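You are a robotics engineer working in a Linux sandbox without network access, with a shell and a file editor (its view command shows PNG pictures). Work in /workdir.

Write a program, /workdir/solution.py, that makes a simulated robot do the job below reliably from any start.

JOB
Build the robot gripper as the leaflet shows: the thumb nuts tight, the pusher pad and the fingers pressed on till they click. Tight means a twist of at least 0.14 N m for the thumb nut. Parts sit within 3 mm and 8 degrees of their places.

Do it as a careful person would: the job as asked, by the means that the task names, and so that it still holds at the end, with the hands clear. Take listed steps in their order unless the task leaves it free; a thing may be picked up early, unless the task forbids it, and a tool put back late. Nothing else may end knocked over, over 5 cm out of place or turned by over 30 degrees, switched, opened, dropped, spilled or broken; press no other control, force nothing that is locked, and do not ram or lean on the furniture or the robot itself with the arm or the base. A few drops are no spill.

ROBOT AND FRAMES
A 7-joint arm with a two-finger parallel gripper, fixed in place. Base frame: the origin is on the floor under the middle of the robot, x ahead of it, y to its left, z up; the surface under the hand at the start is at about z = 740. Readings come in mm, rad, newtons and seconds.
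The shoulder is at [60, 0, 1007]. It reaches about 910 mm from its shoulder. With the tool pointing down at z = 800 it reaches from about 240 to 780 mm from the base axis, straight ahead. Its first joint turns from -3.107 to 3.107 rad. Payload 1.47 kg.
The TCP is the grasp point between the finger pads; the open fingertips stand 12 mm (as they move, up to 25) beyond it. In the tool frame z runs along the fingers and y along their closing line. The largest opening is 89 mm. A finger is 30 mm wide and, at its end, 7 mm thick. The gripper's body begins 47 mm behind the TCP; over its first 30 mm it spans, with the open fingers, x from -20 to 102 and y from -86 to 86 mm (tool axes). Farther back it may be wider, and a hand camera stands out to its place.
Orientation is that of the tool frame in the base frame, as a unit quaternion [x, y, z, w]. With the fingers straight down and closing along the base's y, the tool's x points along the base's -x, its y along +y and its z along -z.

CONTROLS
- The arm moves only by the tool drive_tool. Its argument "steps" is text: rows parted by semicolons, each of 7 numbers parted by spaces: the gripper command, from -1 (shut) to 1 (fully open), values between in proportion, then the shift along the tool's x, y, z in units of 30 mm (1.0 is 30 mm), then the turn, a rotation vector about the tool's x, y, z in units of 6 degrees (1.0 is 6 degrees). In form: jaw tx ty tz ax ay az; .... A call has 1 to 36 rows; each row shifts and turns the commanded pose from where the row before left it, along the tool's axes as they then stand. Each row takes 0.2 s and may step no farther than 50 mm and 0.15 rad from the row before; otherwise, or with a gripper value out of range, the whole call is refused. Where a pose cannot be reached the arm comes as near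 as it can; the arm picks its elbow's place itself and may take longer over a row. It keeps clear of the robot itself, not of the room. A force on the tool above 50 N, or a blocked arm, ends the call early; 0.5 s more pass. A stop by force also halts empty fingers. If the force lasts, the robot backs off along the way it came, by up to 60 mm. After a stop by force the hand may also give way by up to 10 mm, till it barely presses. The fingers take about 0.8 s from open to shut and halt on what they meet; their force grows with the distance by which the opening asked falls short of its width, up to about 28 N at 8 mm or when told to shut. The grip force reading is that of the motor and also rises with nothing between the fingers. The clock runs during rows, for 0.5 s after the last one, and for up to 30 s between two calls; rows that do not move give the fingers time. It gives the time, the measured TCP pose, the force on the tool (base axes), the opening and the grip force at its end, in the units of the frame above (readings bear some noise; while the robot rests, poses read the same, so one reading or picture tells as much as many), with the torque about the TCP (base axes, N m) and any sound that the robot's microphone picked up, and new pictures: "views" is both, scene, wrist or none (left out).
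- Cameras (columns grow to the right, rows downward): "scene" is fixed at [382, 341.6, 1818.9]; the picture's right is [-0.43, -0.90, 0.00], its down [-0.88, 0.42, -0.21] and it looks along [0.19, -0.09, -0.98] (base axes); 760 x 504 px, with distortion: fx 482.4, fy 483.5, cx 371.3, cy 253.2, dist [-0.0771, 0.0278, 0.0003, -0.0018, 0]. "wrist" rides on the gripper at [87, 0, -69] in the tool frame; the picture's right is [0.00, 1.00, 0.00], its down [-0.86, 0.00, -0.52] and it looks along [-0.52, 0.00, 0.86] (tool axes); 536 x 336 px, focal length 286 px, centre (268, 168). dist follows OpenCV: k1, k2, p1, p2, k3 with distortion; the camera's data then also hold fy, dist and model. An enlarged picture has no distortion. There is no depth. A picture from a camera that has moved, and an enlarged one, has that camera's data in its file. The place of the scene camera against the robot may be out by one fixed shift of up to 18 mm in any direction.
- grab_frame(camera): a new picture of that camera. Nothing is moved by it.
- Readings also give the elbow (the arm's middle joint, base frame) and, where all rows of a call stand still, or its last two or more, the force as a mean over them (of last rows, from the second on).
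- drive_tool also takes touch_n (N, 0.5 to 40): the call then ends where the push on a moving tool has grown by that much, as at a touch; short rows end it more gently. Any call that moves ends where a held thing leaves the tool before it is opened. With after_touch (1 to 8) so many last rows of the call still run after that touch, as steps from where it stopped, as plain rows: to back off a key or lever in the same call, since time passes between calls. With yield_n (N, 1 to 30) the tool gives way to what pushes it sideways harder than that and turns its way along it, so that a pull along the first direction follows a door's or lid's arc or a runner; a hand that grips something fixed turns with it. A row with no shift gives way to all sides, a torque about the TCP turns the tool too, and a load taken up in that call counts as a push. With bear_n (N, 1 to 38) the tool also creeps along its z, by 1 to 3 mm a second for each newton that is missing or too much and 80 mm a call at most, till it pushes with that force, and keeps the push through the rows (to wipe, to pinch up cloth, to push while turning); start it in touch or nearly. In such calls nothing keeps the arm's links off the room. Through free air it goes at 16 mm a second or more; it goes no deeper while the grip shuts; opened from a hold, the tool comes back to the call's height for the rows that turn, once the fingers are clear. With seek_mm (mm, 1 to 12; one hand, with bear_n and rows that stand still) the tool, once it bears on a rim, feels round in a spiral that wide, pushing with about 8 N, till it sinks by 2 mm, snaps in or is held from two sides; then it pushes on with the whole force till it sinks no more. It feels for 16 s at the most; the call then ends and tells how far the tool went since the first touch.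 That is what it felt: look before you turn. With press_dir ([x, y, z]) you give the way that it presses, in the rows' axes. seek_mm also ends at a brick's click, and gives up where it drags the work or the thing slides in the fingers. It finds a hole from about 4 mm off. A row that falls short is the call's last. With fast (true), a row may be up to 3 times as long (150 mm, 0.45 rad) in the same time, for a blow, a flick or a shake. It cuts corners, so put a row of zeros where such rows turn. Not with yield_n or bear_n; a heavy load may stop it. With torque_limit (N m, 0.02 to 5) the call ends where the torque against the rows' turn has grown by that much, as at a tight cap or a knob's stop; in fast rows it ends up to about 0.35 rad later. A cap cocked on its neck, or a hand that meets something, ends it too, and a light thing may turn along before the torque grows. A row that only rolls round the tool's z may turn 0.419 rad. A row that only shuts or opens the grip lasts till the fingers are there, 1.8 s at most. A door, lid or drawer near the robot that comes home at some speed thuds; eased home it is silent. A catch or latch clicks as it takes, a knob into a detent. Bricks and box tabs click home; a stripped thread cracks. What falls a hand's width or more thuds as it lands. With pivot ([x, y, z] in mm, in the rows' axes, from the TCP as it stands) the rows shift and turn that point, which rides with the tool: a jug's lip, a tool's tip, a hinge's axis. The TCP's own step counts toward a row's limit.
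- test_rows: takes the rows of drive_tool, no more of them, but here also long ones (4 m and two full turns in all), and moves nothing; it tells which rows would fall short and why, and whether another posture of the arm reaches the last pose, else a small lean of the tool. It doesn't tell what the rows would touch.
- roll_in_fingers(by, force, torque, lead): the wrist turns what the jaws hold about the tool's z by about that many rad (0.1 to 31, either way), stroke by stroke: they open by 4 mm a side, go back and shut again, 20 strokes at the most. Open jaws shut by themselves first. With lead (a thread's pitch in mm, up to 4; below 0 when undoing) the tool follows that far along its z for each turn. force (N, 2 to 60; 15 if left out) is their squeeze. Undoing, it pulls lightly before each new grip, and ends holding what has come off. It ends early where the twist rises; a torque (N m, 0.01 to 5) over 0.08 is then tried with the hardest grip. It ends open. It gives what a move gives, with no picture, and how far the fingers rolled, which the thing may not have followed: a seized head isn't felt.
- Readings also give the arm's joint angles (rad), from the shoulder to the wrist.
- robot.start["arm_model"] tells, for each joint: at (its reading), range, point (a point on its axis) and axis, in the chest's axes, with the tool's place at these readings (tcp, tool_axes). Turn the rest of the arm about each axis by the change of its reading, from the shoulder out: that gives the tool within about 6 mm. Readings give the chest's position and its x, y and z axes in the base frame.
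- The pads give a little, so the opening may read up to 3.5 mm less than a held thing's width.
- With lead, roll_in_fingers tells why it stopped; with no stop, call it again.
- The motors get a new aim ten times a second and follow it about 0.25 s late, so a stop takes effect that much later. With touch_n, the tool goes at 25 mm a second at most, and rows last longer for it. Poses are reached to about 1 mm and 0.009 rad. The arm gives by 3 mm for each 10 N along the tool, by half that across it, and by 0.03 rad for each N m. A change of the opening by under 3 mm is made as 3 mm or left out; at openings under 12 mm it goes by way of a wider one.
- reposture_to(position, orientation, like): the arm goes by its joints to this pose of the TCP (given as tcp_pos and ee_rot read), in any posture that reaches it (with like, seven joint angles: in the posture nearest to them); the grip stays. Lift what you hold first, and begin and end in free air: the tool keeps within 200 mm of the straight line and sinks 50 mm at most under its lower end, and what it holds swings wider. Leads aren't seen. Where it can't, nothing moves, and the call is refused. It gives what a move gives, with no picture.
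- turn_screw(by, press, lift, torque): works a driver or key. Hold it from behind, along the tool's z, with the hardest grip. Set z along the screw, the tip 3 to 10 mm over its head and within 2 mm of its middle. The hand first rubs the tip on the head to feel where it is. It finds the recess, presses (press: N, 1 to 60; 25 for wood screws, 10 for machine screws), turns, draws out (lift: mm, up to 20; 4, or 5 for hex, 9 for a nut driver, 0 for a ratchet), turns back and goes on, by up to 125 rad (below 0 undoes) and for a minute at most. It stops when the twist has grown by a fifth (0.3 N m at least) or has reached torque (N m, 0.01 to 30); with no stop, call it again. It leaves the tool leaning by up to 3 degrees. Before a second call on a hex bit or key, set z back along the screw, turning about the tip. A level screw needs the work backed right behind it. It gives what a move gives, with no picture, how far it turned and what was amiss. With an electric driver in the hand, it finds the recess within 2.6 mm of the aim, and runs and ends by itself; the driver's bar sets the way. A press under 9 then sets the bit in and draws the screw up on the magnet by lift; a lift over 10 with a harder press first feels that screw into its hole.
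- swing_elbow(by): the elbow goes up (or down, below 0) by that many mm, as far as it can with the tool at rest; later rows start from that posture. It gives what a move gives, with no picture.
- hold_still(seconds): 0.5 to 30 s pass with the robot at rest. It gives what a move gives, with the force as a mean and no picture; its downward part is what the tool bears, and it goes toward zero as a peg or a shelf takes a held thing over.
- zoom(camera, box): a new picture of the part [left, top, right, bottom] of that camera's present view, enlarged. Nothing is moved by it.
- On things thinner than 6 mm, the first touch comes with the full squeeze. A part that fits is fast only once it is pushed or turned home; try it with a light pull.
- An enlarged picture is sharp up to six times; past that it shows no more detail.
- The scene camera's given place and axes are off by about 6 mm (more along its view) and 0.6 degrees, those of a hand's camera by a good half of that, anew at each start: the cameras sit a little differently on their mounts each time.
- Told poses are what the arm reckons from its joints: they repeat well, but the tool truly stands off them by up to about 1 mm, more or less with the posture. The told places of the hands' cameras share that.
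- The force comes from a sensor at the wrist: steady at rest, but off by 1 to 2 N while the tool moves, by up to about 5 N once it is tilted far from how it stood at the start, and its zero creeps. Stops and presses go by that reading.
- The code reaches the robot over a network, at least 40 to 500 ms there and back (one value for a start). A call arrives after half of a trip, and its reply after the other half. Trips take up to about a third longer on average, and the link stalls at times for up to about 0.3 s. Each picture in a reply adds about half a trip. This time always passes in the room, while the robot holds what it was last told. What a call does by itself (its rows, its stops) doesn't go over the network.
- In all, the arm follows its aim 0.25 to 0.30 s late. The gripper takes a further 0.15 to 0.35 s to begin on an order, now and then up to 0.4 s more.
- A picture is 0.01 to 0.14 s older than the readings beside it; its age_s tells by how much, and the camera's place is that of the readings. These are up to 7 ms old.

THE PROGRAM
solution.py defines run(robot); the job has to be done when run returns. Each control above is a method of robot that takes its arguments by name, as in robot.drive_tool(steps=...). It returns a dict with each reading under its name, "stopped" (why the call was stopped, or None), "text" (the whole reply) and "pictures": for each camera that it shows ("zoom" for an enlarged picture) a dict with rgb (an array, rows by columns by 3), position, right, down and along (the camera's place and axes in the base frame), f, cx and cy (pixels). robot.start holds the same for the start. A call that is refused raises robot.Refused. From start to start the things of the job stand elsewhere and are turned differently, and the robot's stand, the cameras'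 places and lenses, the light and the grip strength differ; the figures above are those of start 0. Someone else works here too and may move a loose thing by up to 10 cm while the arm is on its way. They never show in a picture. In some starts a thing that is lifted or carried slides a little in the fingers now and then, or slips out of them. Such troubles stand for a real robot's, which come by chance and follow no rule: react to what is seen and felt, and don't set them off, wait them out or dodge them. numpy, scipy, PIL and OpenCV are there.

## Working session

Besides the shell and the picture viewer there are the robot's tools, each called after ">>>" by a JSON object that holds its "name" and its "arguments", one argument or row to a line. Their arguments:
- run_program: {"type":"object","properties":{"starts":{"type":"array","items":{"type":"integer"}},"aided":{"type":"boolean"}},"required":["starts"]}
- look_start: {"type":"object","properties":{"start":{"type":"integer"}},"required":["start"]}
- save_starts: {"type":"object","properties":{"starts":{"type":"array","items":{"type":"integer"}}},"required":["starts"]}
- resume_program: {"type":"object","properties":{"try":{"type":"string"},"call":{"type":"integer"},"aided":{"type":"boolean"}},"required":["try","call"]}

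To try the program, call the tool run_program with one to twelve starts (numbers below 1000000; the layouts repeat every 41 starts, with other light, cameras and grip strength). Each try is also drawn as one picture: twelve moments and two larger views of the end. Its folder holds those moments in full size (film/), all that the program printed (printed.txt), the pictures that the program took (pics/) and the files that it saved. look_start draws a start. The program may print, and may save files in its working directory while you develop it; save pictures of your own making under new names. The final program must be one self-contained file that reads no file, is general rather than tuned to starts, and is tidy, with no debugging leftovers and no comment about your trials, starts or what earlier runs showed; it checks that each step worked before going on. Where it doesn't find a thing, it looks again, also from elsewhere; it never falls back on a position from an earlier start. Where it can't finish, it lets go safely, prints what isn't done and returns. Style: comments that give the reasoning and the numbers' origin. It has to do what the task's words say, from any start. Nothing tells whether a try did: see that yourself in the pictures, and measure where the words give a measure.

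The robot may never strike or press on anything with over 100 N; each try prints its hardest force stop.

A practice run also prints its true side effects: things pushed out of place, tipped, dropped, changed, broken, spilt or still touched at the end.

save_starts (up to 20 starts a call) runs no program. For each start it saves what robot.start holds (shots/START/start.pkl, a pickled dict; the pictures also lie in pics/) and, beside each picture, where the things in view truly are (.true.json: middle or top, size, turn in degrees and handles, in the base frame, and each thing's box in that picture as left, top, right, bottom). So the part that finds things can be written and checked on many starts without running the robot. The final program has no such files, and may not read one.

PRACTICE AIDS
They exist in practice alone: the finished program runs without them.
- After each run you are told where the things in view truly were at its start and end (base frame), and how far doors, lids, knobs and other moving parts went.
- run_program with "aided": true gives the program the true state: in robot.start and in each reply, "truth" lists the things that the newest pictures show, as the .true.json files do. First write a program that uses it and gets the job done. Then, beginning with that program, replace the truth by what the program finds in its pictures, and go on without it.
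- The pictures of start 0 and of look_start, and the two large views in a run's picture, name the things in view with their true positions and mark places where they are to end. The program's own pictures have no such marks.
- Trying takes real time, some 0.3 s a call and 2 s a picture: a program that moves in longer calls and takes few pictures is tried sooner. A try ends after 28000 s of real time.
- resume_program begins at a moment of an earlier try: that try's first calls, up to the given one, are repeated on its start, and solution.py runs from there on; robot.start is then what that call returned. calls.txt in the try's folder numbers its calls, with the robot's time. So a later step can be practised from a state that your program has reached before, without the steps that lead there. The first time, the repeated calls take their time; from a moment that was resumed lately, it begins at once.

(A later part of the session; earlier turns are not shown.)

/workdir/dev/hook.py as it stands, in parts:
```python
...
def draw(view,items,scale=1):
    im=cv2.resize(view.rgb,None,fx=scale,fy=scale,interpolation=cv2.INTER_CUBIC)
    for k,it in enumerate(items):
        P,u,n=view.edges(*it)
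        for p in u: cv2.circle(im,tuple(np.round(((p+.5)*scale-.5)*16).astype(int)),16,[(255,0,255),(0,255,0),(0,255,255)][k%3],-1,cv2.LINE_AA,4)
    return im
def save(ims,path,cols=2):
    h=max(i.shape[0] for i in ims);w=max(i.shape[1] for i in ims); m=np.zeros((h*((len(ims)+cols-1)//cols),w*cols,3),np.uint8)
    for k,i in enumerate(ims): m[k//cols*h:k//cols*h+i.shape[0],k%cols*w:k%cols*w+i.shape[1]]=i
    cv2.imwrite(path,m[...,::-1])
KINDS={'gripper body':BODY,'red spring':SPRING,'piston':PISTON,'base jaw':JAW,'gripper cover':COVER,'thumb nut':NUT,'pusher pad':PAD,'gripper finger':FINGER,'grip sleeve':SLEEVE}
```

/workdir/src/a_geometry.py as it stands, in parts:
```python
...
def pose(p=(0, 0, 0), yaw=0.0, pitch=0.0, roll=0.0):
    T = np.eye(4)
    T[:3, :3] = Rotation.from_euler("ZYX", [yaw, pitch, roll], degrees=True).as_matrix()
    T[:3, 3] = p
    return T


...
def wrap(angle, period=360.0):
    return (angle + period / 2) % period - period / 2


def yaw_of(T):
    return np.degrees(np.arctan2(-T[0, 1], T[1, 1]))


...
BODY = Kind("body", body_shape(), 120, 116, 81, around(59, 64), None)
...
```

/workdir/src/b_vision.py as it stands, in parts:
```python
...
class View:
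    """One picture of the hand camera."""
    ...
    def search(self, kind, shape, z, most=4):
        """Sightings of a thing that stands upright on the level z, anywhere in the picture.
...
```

```bash
cd /workdir && ls . src dev runs && cat src/a_geometry.py
```

```text
.:
dev
mont.py
pics
runs
shots
solution.py
src
start0

dev:
cal11.npy
cal18.npy
dims1.py
dims2.py
dl.py
e1.py
e2.py
e3.py
e4.py
e5.py
e6.py
hook.py
kin0.py
lib0.py
lib1.py
vis1.py

runs:
002_start0
003_start0
004_start0
005_start0
006_start0
007_start0
008_start11
008_start18
009_start1
010_start0
010_start15
010_start16
010_start2
010_start3
010_start5

src:
a_geometry.py
b_vision.py
c_arm.py
import itertools
from collections import namedtuple
from dataclasses import dataclass

import cv2
import numpy as np
from numpy.linalg import inv, norm
from scipy.spatial.transform import Rotation


# ------------------------------------------------------------------ geometry
# Poses are 4 x 4 matrices; lengths are in mm, angles in degrees.

def pose(p=(0, 0, 0), yaw=0.0, pitch=0.0, roll=0.0):
    T = np.eye(4)
    T[:3, :3] = Rotation.from_euler("ZYX", [yaw, pitch, roll], degrees=True).as_matrix()
    T[:3, 3] = p
    return T


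def nudge(v):
    """Pose from a shift v[:3] and a rotation vector v[3:]."""
    T = np.eye(4)
    T[:3, :3] = Rotation.from_rotvec(np.array(v[3:6], float), degrees=True).as_matrix()
    T[:3, 3] = v[:3]
    return T


def twist(T):
    """The inverse of nudge."""
    return np.r_[T[:3, 3], Rotation.from_matrix(T[:3, :3]).as_rotvec(degrees=True)]


def apply(T, points):
    return np.asarray(points, float) @ T[:3, :3].T + T[:3, 3]


def raised(T, height):
    return pose((0, 0, height)) @ T


def wrap(angle, period=360.0):
    return (angle + period / 2) % period - period / 2


def yaw_of(T):
    return np.degrees(np.arctan2(-T[0, 1], T[1, 1]))


def apart(A, B):
    """Level distance between two poses."""
    return norm(A[:2, 3] - B[:2, 3])


def grid(*axes):
    return np.array(list(itertools.product(*map(np.atleast_1d, axes))), float)


def span(reach, step):
    return np.arange(-round(reach / step), round(reach / step) + 1) * step


# -------------------------------------------------------------------- shapes

class Shape:
    """A thing as the camera sees it: points along its edges, and the solids that can hide them."""

    def __init__(self):
        self.points, self.tangents = np.zeros((0, 3)), np.zeros((0, 3))
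        self.flanks = []    # upright cylinders, whose outline depends on the viewpoint
        self.solids = []

    def edge(self, points, tangents):
        self.points = np.vstack([self.points, points])
        self.tangents = np.vstack([self.tangents, tangents])

    def ring(self, r, z, x=0.0, arc=(0, 360)):
        n = int((16 + 2 * r) * (arc[1] - arc[0]) / 360)
        a = np.radians(arc[0] + (np.arange(n) + 0.5) / n * (arc[1] - arc[0]))
        self.edge(np.c_[x + r * np.cos(a), r * np.sin(a), np.full(n, z)], np.c_[-np.sin(a), np.cos(a), 0 * a])

    def line(self, a, b):
        a, d = np.array(a, float), np.subtract(b, a)
        n = max(3, int(norm(d) / 2))
        self.edge(a + np.outer(np.arange(1, n + 1) / (n + 1), d), np.tile(d / norm(d), (n, 1)))

    def oblong(self, x0, x1, half, z):
        corners = [(x0, -half, z), (x1, -half, z), (x1, half, z), (x0, half, z)]
        for i in range(4):
            self.line(corners[i - 1], corners[i])

    def cylinder(self, r, z0, z1, x=0.0, bore=0.0, outline=True):
        self.solids.append((pose((-x, 0, 0)), np.array([-r, -r, z0]), np.array([r, r, z1]), bore))
        if outline:
            self.flanks.append((np.array([x, 0, z0]), r, z1 - z0))

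    def block(self, x0, x1, y0, y1, z0, z1):
        self.solids.append((np.eye(4), np.array([x0, y0, z0]), np.array([x1, y1, z1]), None))

    def include(self, other, T):
        """Adds another upright shape that stands at T."""
        self.edge(apply(T, other.points), other.tangents @ T[:3, :3].T)
        self.flanks += [(apply(T, foot), r, height) for foot, r, height in other.flanks]
        self.solids += [(into @ inv(T), *rest) for into, *rest in other.solids]
        return self

    def outline(self, eye):
        """Edge points and their tangents, with the cylinders' flanks as seen from eye."""
        points, tangents = [self.points], [self.tangents]
        for foot, r, height in self.flanks:
            d = eye[:2] - foot[:2]
            n = int(np.clip(height / 2, 3, 12))
            for side in (-1, 1):
                a = np.arctan2(d[1], d[0]) + side * np.arccos(min(1.0, r / norm(d)))
                rise = np.outer(np.arange(1, n + 1) / (n + 1), (0, 0, height))
                points.append(foot + (r * np.cos(a), r * np.sin(a), 0) + rise)
                tangents.append(np.tile((0.0, 0.0, 1.0), (n, 1)))
        return np.vstack(points), np.vstack(tangents)

    def hides(self, points, eye, grow):
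        """Which points have one of the solids, grown by that much, between them and the eye."""
        hidden = np.zeros(len(points), bool)
        for into, low, high, bore in self.solids:
            start = apply(into, points)
            ray = apply(into, eye) - start
            ray[np.abs(ray) < 1e-9] = 1e-9
            t0, t1 = (low - grow - start) / ray, (high + grow - start) / ray
            enter, leave = np.minimum(t0, t1).max(1), np.maximum(t0, t1).min(1)
            if bore is not None:
                a, b = (ray[:, :2] ** 2).sum(1), (start[:, :2] * ray[:, :2]).sum(1)
                root = np.sqrt(np.maximum(b * b - a * ((start[:, :2] ** 2).sum(1) - (high[0] + grow) ** 2), 0))
                enter, leave = np.maximum(enter, (-b - root) / a), np.minimum(leave, (-b + root) / a)
                widest = np.maximum(*(norm(start[:, :2] + t[:, None] * ray[:, :2], axis=1)
                                      for t in (np.maximum(enter, 0), leave)))
                leave[widest < bore - grow] = -1     # the ray stays within the bore
            hidden |= (leave > enter) & (leave > 0) & (enter < 1)
        return hidden


# The sizes below were measured on the parts with the hand camera, from several sides, to about
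# 0.2 mm. Each part's origin is the middle of its underside; its x points away from the gripper's axis.

def body_shape():
    s, third = Shape(), Shape()
    s.ring(62, 64)
    s.cylinder(62, 0, 64, bore=23.2, outline=False)
    for y in (-12.3, 12.3):                          # a jaw's slot
        third.line((21, y, 64), (56.3, y, 64))
    third.line((56.3, -12.3, 64), (56.3, 12.3, 64))
    third.ring(23.2, 64, arc=(36, 84))
    third.ring(2, 81, x=-45)                         # the stud opposite to it
    third.cylinder(2.95, 65, 80, x=-45)
    for yaw in (0, 120, 240):
        s.include(third, pose(yaw=yaw))
    return s


def spring_shape():
    s = Shape()
    s.ring(10.3, 32.3)
    s.ring(7.85, 32.3)
    s.ring(10.3, 1.5)
    s.cylinder(10.3, 1.5, 32.3)
    return s


def piston_shape():
    s = Shape()
    for r, z0, z1 in ((21.75, 1, 21.3), (15, 21.3, 37.6), (8, 37.6, 70.5)):
        s.ring(r, z0)
        s.ring(r, z1)
        s.cylinder(r, z0, z1)
    s.ring(6.5, 72)
    return s


def jaw_shape():
    s = Shape()
    s.oblong(-20, 19.7, 11.9, 0)
    s.oblong(-14, 19.7, 11.9, 15.6)
    s.line((-20, -11.9, 6), (-20, 11.9, 6))
    s.oblong(-9.8, 19.7, 6.95, 15.6)
    s.oblong(-9.8, 19.7, 6.95, 30)
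    for side in (-1, 1):
        s.line((-20, side * 11.9, 6), (-14, side * 11.9, 15.6))      # the wedge
        s.line((19.7, side * 11.9, 0), (19.7, side * 11.9, 15.6))
        for x in (-9.8, 19.7):
            s.line((x, side * 6.95, 15.6), (x, side * 6.95, 30))
    s.block(-20, 19.7, -11.9, 11.9, 0, 6)
    s.block(-14, 19.7, -11.9, 11.9, 0, 15.6)
    s.block(-9.8, 19.7, -6.95, 6.95, 15, 30)
    for x in (-3, 13):                               # the pins that take a finger
        s.ring(1.5, 38, x)
        s.cylinder(2.5, 30, 37, x)
    return s


def cover_shape():
    s, third = Shape(), Shape()
    for r, z0, z1 in ((62, 0, 8), (17.85, 8, 20)):
        s.ring(r, z0)
        s.ring(r, z1)
        s.cylinder(r, z0, z1, bore=8.6)
    s.ring(8.6, 20)
    third.oblong(25, 57, 7.7, 8)
    third.ring(3.45, 8, x=-45)
    for yaw in (0, 120, 240):
        s.include(third, pose(yaw=yaw))
    return s


def nut_shape():
    s = Shape()
    s.ring(9.7, 14)
    s.ring(3.5, 14)
    s.ring(9.7, 4)
    s.cylinder(9.7, 4, 14)
    return s


def pad_shape():
    s = Shape()
    s.ring(13, 0)
    s.ring(13, 14.5)
    s.ring(11.5, 16)
    s.cylinder(13, 0, 14.5)
    s.cylinder(11.5, 14, 16, outline=False)
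    return s


def finger_shape():
    s = Shape()
    s.oblong(-14.9, 14.9, 7.9, 0)
    s.oblong(-14.9, 14.9, 7.9, 16.1)
    for x, y in grid((-14.9, 14.9), (-7.9, 7.9)):
        s.line((x, y, 0), (x, y, 16.1))
    s.block(-14.9, 14.9, -7.9, 7.9, 0, 16.1)
    s.cylinder(5, 16.1, 35.5, x=-7)                  # the post that takes a sleeve
    s.ring(5, 35.5, x=-7)
    s.ring(3.5, 37, x=-7)
    return s


def sleeve_shape():
    s = Shape()
    s.ring(9, 0.3)
    s.ring(9, 19.8)
    s.ring(5.25, 18.9)
    s.cylinder(9, 0.3, 19.8, bore=6.5)
    return s


def tip_reach(opening):
    """How far the fingertips stand beyond the TCP (felt out on the bench: the fingers swing on links)."""
    return np.interp(opening, (20, 30, 40, 50, 70, 89), (24.9, 24.6, 23.8, 22.4, 18.5, 12.0))


def hand_shape(opening):
    """The robot's own fingers in the tool frame, as far as they get in the camera's way."""
    s, tip, y = Shape(), tip_reach(opening), opening / 2
    for y0, y1, z in ((y, y + 7, tip), (y, y + 13, tip - 18), (y, y + 30, tip - 32)):
        s.block(-15, 15, y0, y1, -47, z)
        s.block(-15, 15, -y1, -y0, -47, z)
    return s


@dataclass(eq=False)
class Kind:
    name: str
    shape: Shape
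    period: float       # the turn after which it looks the same; 0 for a round thing
    radius: float
    height: float
    spots: tuple        # points on its top at which its colour is read
    hue: tuple          # range of hue there (degrees), or None for grey, white and black
    width: float = 0    # between the pads
    tips: float = 0     # height on the part of the fingertips that hold it ...
    floor: float = 0    # ... and what no corner of them may go below
    middle: float = 0   # x of the grip


def around(r, z):
    return tuple((r * np.cos(a), r * np.sin(a), z) for a in np.arange(12) * np.pi / 6)


BODY = Kind("body", body_shape(), 120, 116, 81, around(59, 64), None)
SPRING = Kind("spring", spring_shape(), 0, 10.5, 34, around(9.1, 33), (-25, 12), 20.6, 24, 20)
PISTON = Kind("piston", piston_shape(), 0, 22, 72, around(18.5, 21.3), (28, 70), 16, 47, 42)
JAW = Kind("jaw", jaw_shape(), 360, 23, 38, grid((-7, 5, 17), (-4.5, 4.5), 30), None, 14, 18, 17.5, 5)
COVER = Kind("cover", cover_shape(), 120, 62, 20, around(21, 8), None, 35.7, 9.5, 9.2)
NUT = Kind("thumb nut", nut_shape(), 0, 10, 14, around(6.5, 14), (30, 70), 19.8, 4, 2)
PAD = Kind("pusher pad", pad_shape(), 0, 13, 16, around(7, 16), None, 26, 4, 2)
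FINGER = Kind("finger", finger_shape(), 360, 17, 37, grid((3, 7, 11), (-4, 4), 16), (190, 250), 15.8, 3.5, 2)
SLEEVE = Kind("sleeve", sleeve_shape(), 0, 9, 20, around(7.7, 20), (8, 32), 18, 11, 9)
```

```bash
cd /workdir && cat src/b_vision.py && cat dev/hook.py
```

```text
# -------------------------------------------------------------------- vision

Match = namedtuple("Match", "points normals pixels weights")
Sighting = namedtuple("Sighting", "pose support")
QUARTER_TURN = np.array([[0.0, 1.0], [-1.0, 0.0]])


def doubled(directions):
    """Unit vectors at twice the angle: equal for an edge from dark to light and from light to dark."""
    x, y = directions[..., 0], directions[..., 1]
    return np.stack([x * x - y * y, 2 * x * y], -1) / np.maximum(x * x + y * y, 1e-12)[..., None]


def edge_field(image, blur):
    """For each pixel the doubled direction of the colour gradient, of length 1 on any clear edge."""
    gx, gy = (cv2.Sobel(image, cv2.CV_32F, *d, scale=1 / 8) for d in ((1, 0), (0, 1)))
    xx, yy, xy = (gx * gx).sum(2), (gy * gy).sum(2), (gx * gy).sum(2)
    field = np.dstack([xx - yy, 2 * xy]) / (xx + yy + 6.0 ** 2)[..., None]
    return cv2.GaussianBlur(field, (0, 0), blur)


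def sample(image, pixels):
    pixels = pixels.astype(np.float32)
    return cv2.remap(image, pixels[..., 0], pixels[..., 1], cv2.INTER_LINEAR, borderMode=cv2.BORDER_REPLICATE)


def solve(matches, cameras, sigma, x, scale):
    """Robust least squares: the x for which cameras(x), a list of (view, camera <- thing), lay the
    matched points on their edges. sigma is the spread expected of x; 0 holds a value fixed."""
    def residuals(x):
        return np.concatenate([((view.project(apply(T, m.points)) - m.pixels) * m.normals).sum(1)
                               for m, (view, T) in zip(matches, cameras(x))])

    x, sigma = np.array(x, float), np.array(sigma, float)
    free = np.flatnonzero(sigma)
    r = residuals(x)
    J = np.array([(residuals(x + 1e-3 * np.eye(len(x))[i]) - r) / 1e-3 for i in free]).T
    strength, step = np.concatenate([m.weights for m in matches]), np.zeros(len(free))
    for _ in range(6):
        w = strength / (1 + ((r + J @ step) / scale) ** 2) ** 2
        step = -np.linalg.solve(J.T @ (J * w[:, None]) + np.diag(sigma[free] ** -2),
                                J.T @ (w * r) + x[free] / sigma[free] ** 2)
    x[free] += step
    return x


class View:
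    """One picture of the hand camera."""

    def __init__(self, picture, correction):
        self.rgb, self.f = picture["rgb"], picture["f"]
        self.centre = np.array([picture["cx"], picture["cy"]]) - 0.5
        self.size = np.array(self.rgb.shape[1::-1])
        self.told = np.eye(4)
        self.told[:3, :3] = Rotation.from_matrix(
            np.column_stack([picture["right"], picture["down"], picture["along"]])).as_matrix()
        self.told[:3, 3] = picture["position"]
        self.camera = self.told @ correction
        self.screens = []       # (shape, pose) of what may stand in front of the thing looked for
        # The square root makes edges in the shade count like those in the light.
        self.image = cv2.GaussianBlur(16 * np.sqrt(self.rgb.astype(np.float32) + 8), (0, 0), 0.8)

    def project(self, in_camera):
        return self.centre + self.f * in_camera[..., :2] / np.maximum(in_camera[..., 2:], 1.0)

    def pixels(self, points):
        return self.project(apply(inv(self.camera), points))

    def scale(self, T):
        """Pixels per mm at T."""
        return self.f / max((inv(self.camera) @ T)[2, 3], 1.0)

    def sees(self, points, screens=()):
        uv = self.pixels(points)
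        ok = (uv > 3).all(1) & (uv < self.size - 4).all(1)
        for shape, T in [*self.screens, *screens]:
            ok &= ~shape.hides(apply(inv(T), points), (inv(T) @ self.camera)[:3, 3], 0.5)
        return ok

    def edges(self, shape, T, screens=()):
        """The shape's visible edge points, their pixels and the edges' normals in the picture."""
        eye = (inv(T) @ self.camera)[:3, 3]
        points, tangents = shape.outline(eye)
        ok = ~shape.hides(points, eye, -0.25) & self.sees(apply(T, points), screens)
        points, tangents = points[ok], tangents[ok]
        uv = self.pixels(apply(T, points))
        normals = (self.pixels(apply(T, points + 0.01 * tangents)) - uv) @ QUARTER_TURN
        return points, uv, normals / np.maximum(norm(normals, axis=1), 1e-9)[:, None]

    def match(self, shape, T, reach, screens=()):
        """Looks across each edge of the shape, up to reach pixels, for the edge in the picture."""
        points, uv, normals = self.edges(shape, T, screens)
        if len(points) < 12:
            return None
        t = span(reach + 1.5, 0.5)
        across = uv[:, None] + t[:, None] * normals[:, None]
        profile = sum(sample(self.image, across + k * (normals @ QUARTER_TURN)[:, None]) for k in (-1.5, 0, 1.5)) / 3
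        slope, t = norm(profile[:, 2:] - profile[:, :-2], axis=2), t[2:-2]
        before, here, after = slope[:, :-2], slope[:, 1:-1], slope[:, 2:]
        merit = ((here >= before) & (here > after)) * np.minimum(here, 25) * np.exp(-0.5 * (t / (0.6 * reach)) ** 2)
        best = np.arange(len(points)), merit.argmax(1)
        found = merit[best] > 0
        bend = np.minimum(before[best] - 2 * here[best] + after[best], -1e-6)
        offset = t[best[1]] + found * 0.25 * (before[best] - after[best]) / bend
        return Match(points, normals, uv + offset[:, None] * normals, found * np.clip((here[best] - 2) / 8, 0, 1))

    def support(self, shape, T, screens=()):
        """The share of the shape's visible edges that the picture shows where they should be."""
        slack = max(0.8, 0.3 * self.scale(T))
        m = self.match(shape, T, 2 * slack, screens)
        if m is None:
            return 0.0
        return float(np.mean(m.weights * (norm(self.pixels(apply(T, m.points)) - m.pixels, axis=1) < slack)))

    def fit(self, shape, T, sigma, reach=1.5, screens=()):
        """Refines a pose that is right to about reach mm. sigma: see solve; in the thing's own axes."""
        x, into = np.zeros(6), inv(self.camera) @ T
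        for share in (1, 0.7, 0.5, 0.3, 0.2, 0.2):
            pixels = max(2.0, share * reach * self.scale(T))
            m = self.match(shape, T @ nudge(x), pixels, screens)
            if m is None:
                return Sighting(T, 0.0)
            x = solve([m], lambda x: [(self, into @ nudge(x))], sigma, x, max(0.6, pixels / 3))
        return Sighting(T @ nudge(x), self.support(shape, T @ nudge(x), screens))

    def scan(self, shape, T, trials, step, screens=()):
        """Of the trial nudges of T (step mm apart), the one that lays most of the shape on edges."""
        points, _, normals = self.edges(shape, T, screens)
        if len(points) < 12:
            return T
        some = slice(None, None, 1 + len(points) // 200)
        points, normals = points[some], normals[some]
        field = edge_field(self.image, max(0.7, 0.5 * step * self.scale(T)))
        turned = Rotation.from_rotvec(trials[:, 3:], degrees=True).as_matrix() @ points.T
        uv = self.project(apply(inv(self.camera) @ T, turned.transpose(0, 2, 1) + trials[:, None, :3]))
        return T @ nudge(trials[(sample(field, uv) * doubled(normals)).sum((1, 2)).argmax()])

    def colour_fits(self, kind, T):
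        spots = apply(T, kind.spots)
        spots = spots[self.sees(spots)]
        if len(spots) < 3:
            return False
        rgb = np.median(sample(self.rgb, self.pixels(spots)[None])[0], 0).astype(np.float32)
        hue, saturation, _ = cv2.cvtColor(rgb[None, None] / 255, cv2.COLOR_RGB2HSV)[0, 0]
        if kind.hue is None:
            return saturation < 0.33
        return saturation > 0.25 and (hue - kind.hue[0]) % 360 < kind.hue[1] - kind.hue[0]

    def search(self, kind, shape, z, most=4):
        """Sightings of a thing that stands upright on the level z, anywhere in the picture.

        The picture is redrawn as from straight above at the height of each of the shape's level rims;
        there the rims look the same wherever the thing stands, so they can be found by correlation."""
        cell = 1.25 if kind.radius < 40 else 2.0
        corners = np.c_[(grid((0, 1), (0, 1)) * self.size - self.centre) / self.f, np.ones(4)] @ self.camera[:3, :3].T
        drop = self.camera[2, 3] - z
        ground = self.camera[:2, 3] + corners[:, :2] * (drop / np.maximum(-corners[:, 2], 0.55))[:, None]
        xs, ys = (np.arange(ground[:, i].min(), ground[:, i].max(), cell) for i in (0, 1))
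        plane = np.dstack(np.meshgrid(xs, ys))
        rims = ((np.abs(shape.tangents[:, 2]) < 0.01) & (shape.points[:, 2] > 6.5)
                & ~shape.hides(shape.points, np.array([0, 0, 1e4]), -0.25))
        heights = np.round(shape.points[:, 2] / 2)
        yaws = np.arange(0, kind.period, np.degrees(2.4 * cell / min(kind.radius, 62))) if kind.period else [0.0]
        half = int(norm(shape.points[rims, :2], axis=1).max() / cell) + 2
        image = cv2.GaussianBlur(self.image, (0, 0), max(0.3, 0.35 * cell * self.f / drop))
        scores = np.zeros((len(yaws), *plane.shape[:2]), np.float32)
        for height in np.unique(heights[rims]):
            layer = rims & (heights == height)
            uv = self.pixels(np.dstack([plane, np.full(plane.shape[:2], z + shape.points[layer, 2].mean())]))
            field = edge_field(sample(image, uv), 0.6) * ((uv > 2) & (uv < self.size - 3)).all(2)[..., None]
            channels = cv2.split(field.astype(np.float32))
            for score, yaw in zip(scores, yaws):
                turn = pose(yaw=yaw)
                column, row = np.round(apply(turn, shape.points[layer])[:, :2] / cell + half).astype(int).T
                kernel = np.zeros((2 * half + 1, 2 * half + 1, 2), np.float32)
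                np.add.at(kernel, (row, column), -doubled(apply(turn, shape.tangents[layer])))
                for channel, weights in zip(channels, cv2.split(kernel)):
                    score += cv2.filter2D(channel, -1, weights, borderType=cv2.BORDER_CONSTANT) / rims.sum()
        best = scores.max(0)
        peaks = np.argwhere((best == cv2.dilate(best, np.ones((half, half), np.uint8))) & (best > 0.15))
        found = []
        for row, column in sorted(peaks, key=lambda p: -best[tuple(p)])[:12]:
            T = pose((*plane[row, column], z), yaws[scores[:, row, column].argmax()])
            if len(found) < most and self.colour_fits(kind, T):
                # A jaw's or finger's top is nearly alike both ways round: the whole shape decides.
                ways = [T, T @ pose(yaw=180), T @ pose((10, 0, 0), 180)] if kind.period == 360 else [T]
                found.append(max((self.fit(shape, W, (2, 2, 0.5, 0, 0, 4 * bool(kind.period)), 2 * cell) for W in ways),
                                 key=lambda s: s.support))
        return found


# ---- dev hooks
import pickle, time
np.set_printoptions(precision=2,suppress=True,linewidth=200)
def draw(view,items,scale=1):
    im=cv2.resize(view.rgb,None,fx=scale,fy=scale,interpolation=cv2.INTER_CUBIC)
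    for k,it in enumerate(items):
        P,u,n=view.edges(*it)
        for p in u: cv2.circle(im,tuple(np.round(((p+.5)*scale-.5)*16).astype(int)),16,[(255,0,255),(0,255,0),(0,255,255)][k%3],-1,cv2.LINE_AA,4)
    return im
def save(ims,path,cols=2):
    h=max(i.shape[0] for i in ims);w=max(i.shape[1] for i in ims); m=np.zeros((h*((len(ims)+cols-1)//cols),w*cols,3),np.uint8)
    for k,i in enumerate(ims): m[k//cols*h:k//cols*h+i.shape[0],k%cols*w:k%cols*w+i.shape[1]]=i
    cv2.imwrite(path,m[...,::-1])
KINDS={'gripper body':BODY,'red spring':SPRING,'piston':PISTON,'base jaw':JAW,'gripper cover':COVER,'thumb nut':NUT,'pusher pad':PAD,'gripper finger':FINGER,'grip sleeve':SLEEVE}
```

```bash
cd /workdir && cat src/c_arm.py && cat dev/e6.py 2>/dev/null
```

```text
# ----------------------------------------------------------------------- arm

SHOULDER = np.array([60.0, 0.0, 1007.0])
FULLY_OPEN = 89.0


def hand(p, heading, lean=0.0):
    """Tool pose with the fingers down and the camera on the side of heading; lean swings the tips that way."""
    return pose(p, heading, -lean, 180)


def heading_of(T):
    return np.degrees(np.arctan2(T[0, 1], -T[1, 1]))


def bearing(T):
    """Direction of a pose from the shoulder. With this as its heading the last joint is in mid-range."""
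    return np.degrees(np.arctan2(T[1, 3] - SHOULDER[1], T[0, 3] - SHOULDER[0]))


def wrist_turn(T):
    return wrap(heading_of(T) - bearing(T))


def in_reach(T):
    """From the arm's model: the wrist lies 247 mm behind the TCP and 76 mm off the tool's axis, at
    most 649 mm from the shoulder; the last joint turns 175 degrees each way. Both get a margin."""
    d = T[:3, 3] - 247 * T[:3, 2] - SHOULDER
    along = d @ T[:3, 2]
    return np.hypot(along, norm(d - along * T[:3, 2]) - 76) < 634 and abs(wrist_turn(T)) < 155


class Arm:
    """Motion by absolute poses, and the camera that rides on the hand."""

    def __init__(self, robot):
        self.robot, self.reading = robot, robot.start
        self.jaw = 1.0
        self.aim = self.at          # the commanded pose, which isn't told and so has to be tracked
        self.correction = np.eye(4)     # from the camera's told pose to its true one
        self.picture = robot.start["pictures"]["wrist"]
        self.mounts = [inv(self.at) @ View(self.picture, self.correction).told]

    @property
    def at(self):
        T = np.eye(4)
        T[:3, :3] = Rotation.from_quat(self.reading["ee_rot"]).as_matrix()
        T[:3, 3] = self.reading["tcp_pos"]
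        return T

    @property
    def opening(self):
        return self.reading["gripper_width"]

    @property
    def mount(self):
        """Tool <- camera as told; the median over all pictures, as each reading is rounded."""
        first = self.mounts[0]
        return first @ nudge(np.median([twist(inv(first) @ M) for M in self.mounts], 0))

    def take(self, reading):
        """Notes the reply to a call after which the commanded pose is where the tool is."""
        self.reading = reading
        self.aim = self.at
        return reading

    def drive(self, poses, **options):
        """One row for each pose. Returns whether the tool got to the last of them."""
        for i in range(0, len(poses), 36):
            rows = []
            for T in poses[i:i + 36]:
                rows.append([self.jaw, *(twist(inv(self.aim) @ T) / (30, 30, 30, 6, 6, 6))])
                self.aim = T
            steps = "; ".join(" ".join(f"{v:.5f}" for v in row) for row in rows)
            self.reading = self.robot.drive_tool(steps=steps, **options)
            miss = twist(inv(self.aim) @ self.at)
            if self.reading["stopped"] or "bear_n" in options or norm(miss[:3]) > 6 or norm(miss[3:]) > 3:
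                self.aim = self.at
                return False
            # The arm settles within 0.3 mm of its aim, so a lasting miss is an error of the tracking.
            self.aim = self.aim @ nudge(0.7 * miss)
        return True

    def path(self, start, goal, step):
        """Poses along the straight line; the hand turns the way that keeps the last joint in range."""
        h0, h1 = (bearing(T) + wrist_turn(T) for T in (start, goal))
        level = pose(yaw=-h0) @ start
        tilt = twist(inv(level) @ pose(yaw=-h1) @ goal)[3:]
        shift = goal[:3, 3] - start[:3, 3]
        n = int(max(norm(shift) / step, (abs(h1 - h0) + norm(tilt)) / 7.5)) + 1
        poses = []
        for t in np.arange(1, n + 1) / n:
            T = pose(yaw=h0 + t * (h1 - h0)) @ level @ nudge(np.r_[0, 0, 0, t * tilt])
            T[:3, 3] = start[:3, 3] + t * shift
            poses.append(T)
        return poses

    def go(self, *goals, step=35.0, **options):
        """Through the goals; two still rows at the end let the arm settle."""
        poses = []
        for goal in goals:
            poses += self.path(poses[-1] if poses else self.aim, goal, step)
        return self.drive(poses + [poses[-1]] * 2, **options)

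    def set_opening(self, opening):
        self.jaw = float(np.clip(2 * opening / FULLY_OPEN - 1, -1, 1))

    def grip(self, opening):
        self.set_opening(opening)
        self.drive([self.aim])

    def unwind(self, T):
        """To T with the elbow up and the forearm unrolled, where the joints have most room."""
        like = [np.radians(bearing(T)), 0.0, 0.0, 1.8, 0.0, 1.2, -np.radians(wrist_turn(T))]
        self.take(self.robot.reposture_to(position=T[:3, 3].tolist(), like=like,
                                          orientation=Rotation.from_matrix(T[:3, :3]).as_quat().tolist()))

    def photo(self, box, opening=None):
        view = View(self.robot.zoom(camera="wrist", box=[float(v) for v in box])["pictures"]["zoom"], self.correction)
        self.mounts.append(inv(self.at) @ view.told)
        view.tool = view.told @ inv(self.mount)
        view.screens.append((hand_shape(opening or self.opening), view.tool))
        return view

    def photo_of(self, points, margin, opening=None):
        """A picture enlarged (six times at most) so far that the points fill it, with margin mm to spare."""
        whole = View(self.picture, self.correction)
        seen = apply(inv(self.at @ self.mount @ self.correction), points)
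        uv, spare = whole.project(seen), margin * whole.f / seen[:, 2].mean()
        low, high = uv.min(0) - spare, uv.max(0) + spare
        size = whole.size * np.clip(((high - low) / whole.size).max(), 1 / 6, 1)
        corner = np.clip((low + high - size) / 2, 0, whole.size - size)
        return self.photo([*corner, *(corner + size)], opening)
def run(robot):
    a=Arm(robot); out=[]; tr={}
    def station(az,r):
        return hand(SHOULDER+apply(pose(yaw=az),(r-58,0,58)),az,20)
    a.unwind(station(5,470))
    for az,r in ((5,470),(38,470),(38,690),(5,690),(-28,690),(-28,470)):
        a.go(station(az,r)); r=robot.zoom(camera='wrist',box=[100,0,436,210.6]); out.append((r['pictures']['zoom'],a.at,r['truth'],a.reading['joint angles']))
    pickle.dump(out,open('log.pkl','wb'))
```

```bash
cd /workdir && cat > dev/t1.py <<'E'
import sys
exec(open('src/a_geometry.py').read()+open('src/b_vision.py').read()+open('src/c_arm.py').read()+open('dev/hook.py').read())
L=pickle.load(open('runs/010_start0/log.pkl','rb'))
for t in L[0][2]: print(t)
ims=[l[0]['rgb'] for l in L]
save(ims,'/tmp/m.png',3)
print([ (l[0]['f'],l[0]['cx'],l[0]['cy']) for l in L])
E
python3 dev/t1.py
```

```text
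{'name': 'gripper body', 'centre': [655.0, 87.0, 780.0], 'size': [192.0, 132.0, 81.0], 'yaw': -36.0, 'tilt': 0, 'foot_top_z': [740.0, 821.0]}
{'name': 'red spring', 'centre': [754.0, 341.0, 777.0], 'size': [21.0, 21.0, 34.0], 'yaw': -86.0, 'tilt': 0, 'foot_top_z': [760.0, 794.0]}
{'name': 'piston', 'centre': [674.0, 336.0, 796.0], 'size': [44.0, 44.0, 72.0], 'yaw': -86.0, 'tilt': 0, 'foot_top_z': [760.0, 832.0]}
{'name': 'base jaw', 'centre': [558.0, 509.0, 779.0], 'size': [40.0, 24.0, 38.0], 'yaw': -86.0, 'tilt': 0, 'foot_top_z': [760.0, 798.0]}
{'name': 'grip sleeve', 'centre': [635.0, -133.0, 770.0], 'size': [18.0, 18.0, 20.0], 'yaw': -95.0, 'tilt': 0, 'foot_top_z': [760.0, 780.0]}
{'name': 'base jaw', 'centre': [563.0, 424.0, 779.0], 'size': [40.0, 24.0, 38.0], 'yaw': -86.0, 'tilt': 0, 'foot_top_z': [760.0, 798.0]}
{'name': 'grip sleeve', 'centre': [628.0, -218.0, 770.0], 'size': [18.0, 18.0, 20.0], 'yaw': -95.0, 'tilt': 0, 'foot_top_z': [760.0, 780.0]}
{'name': 'base jaw', 'centre': [569.0, 339.0, 779.0], 'size': [40.0, 24.0, 38.0], 'yaw': -86.0, 'tilt': 0, 'foot_top_z': [760.0, 798.0]}
{'name': 'grip sleeve', 'centre': [621.0, -303.0, 770.0], 'size': [18.0, 18.0, 20.0], 'yaw': -95.0, 'tilt': 0, 'foot_top_z': [760.0, 780.0]}
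{'name': 'gripper cover', 'centre': [695.0, 478.0, 770.0], 'size': [123.0, 123.0, 20.0], 'yaw': -86.0, 'tilt': 0, 'foot_top_z': [760.0, 780.0]}
{'name': 'gripper finger', 'centre': [555.0, -127.0, 778.0], 'size': [30.0, 16.0, 37.0], 'yaw': -95.0, 'tilt': 0, 'foot_top_z': [760.0, 797.0]}
{'name': 'thumb nut', 'centre': [715.0, -140.0, 767.0], 'size': [20.0, 20.0, 14.0], 'yaw': -95.0, 'tilt': 0, 'foot_top_z': [760.0, 774.0]}
{'name': 'gripper finger', 'centre': [548.0, -211.0, 778.0], 'size': [30.0, 16.0, 37.0], 'yaw': -95.0, 'tilt': 0, 'foot_top_z': [760.0, 797.0]}
{'name': 'thumb nut', 'centre': [707.0, -225.0, 767.0], 'size': [20.0, 20.0, 14.0], 'yaw': -95.0, 'tilt': 0, 'foot_top_z': [760.0, 774.0]}
{'name': 'gripper finger', 'centre': [541.0, -296.0, 778.0], 'size': [30.0, 16.0, 37.0], 'yaw': -95.0, 'tilt': 0, 'foot_top_z': [760.0, 797.0]}
{'name': 'thumb nut', 'centre': [700.0, -309.0, 767.0], 'size': [20.0, 20.0, 14.0], 'yaw': -95.0, 'tilt': 0, 'foot_top_z': [760.0, 774.0]}
[(455.9, 268.0, 268.0), (455.9, 268.0, 268.0), (455.9, 268.0, 268.0), (455.9, 268.0, 268.0), (455.9, 268.0, 268.0), (455.9, 268.0, 268.0)]
```

View /tmp/m.png

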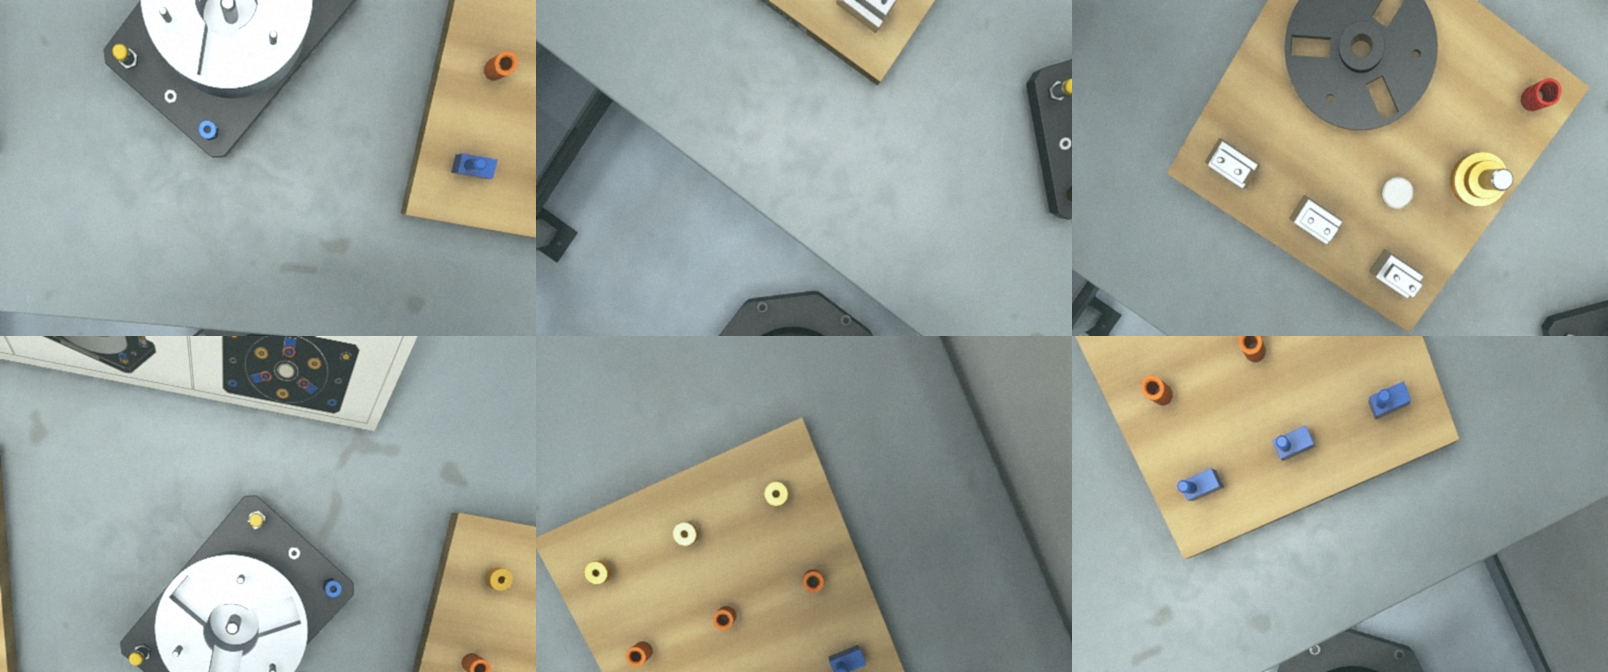

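```bash
cd /workdir && cat > dev/t1.py <<'E'
import sys
exec(open('src/a_geometry.py').read()+open('src/b_vision.py').read()+open('src/c_arm.py').read()+open('dev/hook.py').read())
for s in map(int,sys.argv[1:]):
    L=pickle.load(open(f'runs/010_start{s}/log.pkl','rb'))
    truth={}
    for l in L:
        for t in l[2]: truth[(t['name'],tuple(t['centre']))]=t
    truth=list(truth.values())
    views=[View(l[0],np.eye(4)) for l in L]
    drawn=[[] for v in views]
    for name,k in KINDS.items():
        t0=time.time(); out=[]
        T=[t for t in truth if t['name']==name]
        hit=set()
        for i,v in enumerate(views):
            for z in ((740,) if k is BODY else (760,)):
                for f in v.search(k,k.shape,z):
                    d=[norm(f.pose[:2,3]-t['centre'][:2]) for t in T]
                    if d and min(d)<12:
                        j=int(np.argmin(d)); hit.add(j)
                        dy=wrap(yaw_of(f.pose)-T[j]['yaw']-(90 if k.period==120 else 0),k.period) if k.period else 0
                        out.append(f'[{i}:{j} {f.support:.2f} d{min(d):.0f} y{dy:.0f}]')
                    else: out.append(f'(F{i} {f.support:.2f} {f.pose[0,3]:.0f},{f.pose[1,3]:.0f})')
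                    if f.support>0.35: drawn[i].append((k.shape,f.pose))
        print(s,k.name,f'{len(hit)}/{len(T)} {time.time()-t0:.1f}s',' '.join(out))
    save([draw(v,d) for v,d in zip(views,drawn)],f'/tmp/m{s}.png',3)
E
python3 dev/t1.py 0 2
```

```text
0 body 1/1 1.6s [0:0 0.33 d9 y-3] (F2 0.23 692,471) (F2 0.12 574,376) [3:0 0.77 d5 y-0] (F3 0.08 708,78)
0 spring 1/1 0.2s [2:0 0.72 d5 y0]
0 piston 1/1 0.7s (F0 0.12 549,-111) (F0 0.12 550,-126) (F0 0.11 626,-128) (F0 0.15 549,-95) [2:0 0.77 d4 y0] (F2 0.17 625,385) (F2 0.19 737,346) (F2 0.21 562,497) (F3 0.06 713,-132) (F3 0.14 654,-100) (F4 0.16 693,-313) (F4 0.21 622,-307) (F4 0.18 698,-242) (F4 0.19 630,-234) (F5 0.18 525,-294) (F5 0.18 542,-136) (F5 0.17 534,-213) (F5 0.11 621,-141)
0 jaw 3/3 9.0s (F0 0.26 617,161) (F0 0.21 615,91) (F0 0.21 559,89) (F0 0.17 629,18) (F1 0.23 364,450) (F1 0.15 264,420) (F1 0.19 366,435) [1:2 0.67 d8 y2] [2:1 0.69 d5 y-2] [2:0 0.65 d6 y-0] [2:2 0.72 d4 y-1] (F2 0.27 665,505) (F3 0.26 859,97) (F3 0.24 854,17) (F3 0.19 644,98) (F3 0.21 675,120) (F4 0.22 700,-221) (F4 0.19 706,-313) (F5 0.20 365,-311) (F5 0.34 522,-101) (F5 0.17 366,-330) (F5 0.19 286,-311)
0 cover 1/1 1.4s (F0 0.17 651,82) (F0 0.11 610,91) (F0 0.08 613,161) [2:0 0.73 d6 y-0] (F2 0.13 678,326) (F3 0.19 650,83) (F3 0.16 699,77) (F3 0.18 672,43)
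0 thumb nut 2/3 0.2s (F1 0.18 530,291) (F2 0.26 677,330) [3:0 0.66 d4 y0] [4:2 0.81 d5 y0] [4:0 0.65 d7 y0] (F4 0.19 633,-148) (F4 0.17 729,-353) (F5 0.22 493,-325)
0 pusher pad 0/0 0.4s (F0 0.32 612,166) (F0 0.20 557,93) (F0 0.19 614,115) (F0 0.38 650,89) (F1 0.14 374,451) (F1 0.32 258,438) (F1 0.15 314,253) (F1 0.17 289,436) (F2 0.55 624,378) (F2 0.33 563,421) (F2 0.34 693,469) (F2 0.45 569,323) (F3 0.37 647,76) (F3 0.30 692,-7) (F3 0.30 873,16) (F3 0.40 858,37) (F4 0.33 699,-230) (F4 0.26 694,-315) (F5 0.22 545,-139) (F5 0.27 513,-99) (F5 0.16 373,-179) (F5 0.14 339,-211)
0 finger 3/3 4.1s [0:0 0.68 d4 y1] [5:0 0.82 d6 y-0] [5:1 0.91 d6 y0] [5:2 0.72 d6 y0]
0 sleeve 3/3 0.3s [0:0 0.99 d5 y0] (F2 0.20 744,343) [3:0 0.98 d5 y0] [4:2 0.97 d5 y0] [4:1 0.98 d5 y0] [4:0 0.95 d6 y0] [5:0 0.98 d8 y0] [5:1 0.96 d7 y0]
2 body 1/1 1.6s [0:0 0.44 d6 y-1] (F0 0.11 554,156) (F0 0.27 596,257) [1:0 0.55 d5 y-1] (F1 0.13 548,187) (F2 0.10 623,241) (F2 0.11 614,330) [3:0 0.69 d5 y-0] (F3 0.14 683,159) (F3 0.22 845,43)
2 spring 1/1 0.2s [2:0 0.81 d5 y0]
2 piston 0/1 0.7s (F0 0.19 572,-29) (F0 0.15 436,-98) (F0 0.17 509,-59) (F0 0.07 610,-108) (F1 0.20 472,371) (F2 0.21 646,337) (F2 0.14 543,407) (F2 0.19 491,456) (F2 0.20 505,540) (F4 0.14 651,-215) (F4 0.16 587,-242) (F4 0.08 670,-229) (F4 0.11 689,-219) (F5 0.23 502,-263) (F5 0.19 435,-114) (F5 0.19 532,-162) (F5 0.18 468,-186)
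2 jaw 3/3 9.1s (F0 0.20 567,195) (F0 0.20 636,202) (F0 0.20 611,129) (F0 0.18 602,173) [1:2 0.61 d7 y0] (F1 0.18 570,182) (F1 0.28 514,219) (F1 0.23 597,172) [2:0 0.72 d5 y0] [2:1 0.80 d4 y1] (F2 0.19 675,464) (F2 0.17 619,507) (F3 0.27 814,84) (F3 0.32 817,-1) (F3 0.36 819,25) (F3 0.25 623,202) (F4 0.17 651,-191) (F4 0.07 682,-254) (F4 0.16 740,-434) (F4 0.13 594,-427) (F5 0.20 326,-295) (F5 0.34 326,-217) (F5 0.16 326,-313)
2 cover 1/1 1.5s (F0 0.15 603,178) (F0 0.10 561,154) (F0 0.12 522,163) (F0 0.12 564,199) (F1 0.18 597,173) [2:0 0.73 d5 y-0] (F3 0.26 591,184)
2 thumb nut 2/3 0.2s [0:0 0.82 d5 y0] [0:1 0.68 d6 y0] (F0 0.29 519,123) (F1 0.20 522,118) (F2 0.32 573,344) (F3 0.23 680,133) (F3 0.27 857,91) (F4 0.54 615,-129) (F4 0.21 701,-220) [5:1 0.70 d6 y0] [5:0 0.63 d6 y0] (F5 0.20 576,-54)
2 pusher pad 0/0 0.4s (F0 0.25 515,209) (F0 0.38 595,177) (F0 0.30 608,170) (F0 0.20 518,120) (F1 0.41 516,123) (F1 0.26 606,174) (F1 0.30 600,166) (F1 0.38 476,381) (F2 0.48 538,402) (F2 0.22 677,224) (F2 0.22 572,332) (F2 0.34 490,461) (F3 0.44 683,221) (F3 0.32 793,168) (F3 0.37 805,61) (F3 0.35 851,90) (F4 0.26 649,-200) (F4 0.06 586,-427) (F5 0.32 613,-123) (F5 0.24 335,-211)
2 finger 3/3 4.3s (F0 0.29 519,211) [0:0 0.72 d5 y0] [0:1 0.78 d4 y178] (F2 0.27 677,220) (F3 0.23 678,217) [5:2 0.85 d6 y0] [5:1 0.88 d5 y0] [5:0 0.88 d5 y0]
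2 sleeve 3/3 0.3s [0:1 0.99 d5 y0] [0:0 0.96 d5 y0] [4:2 0.96 d4 y0] [5:2 0.96 d6 y0] [5:1 0.93 d6 y0] [5:0 0.99 d5 y0]
```

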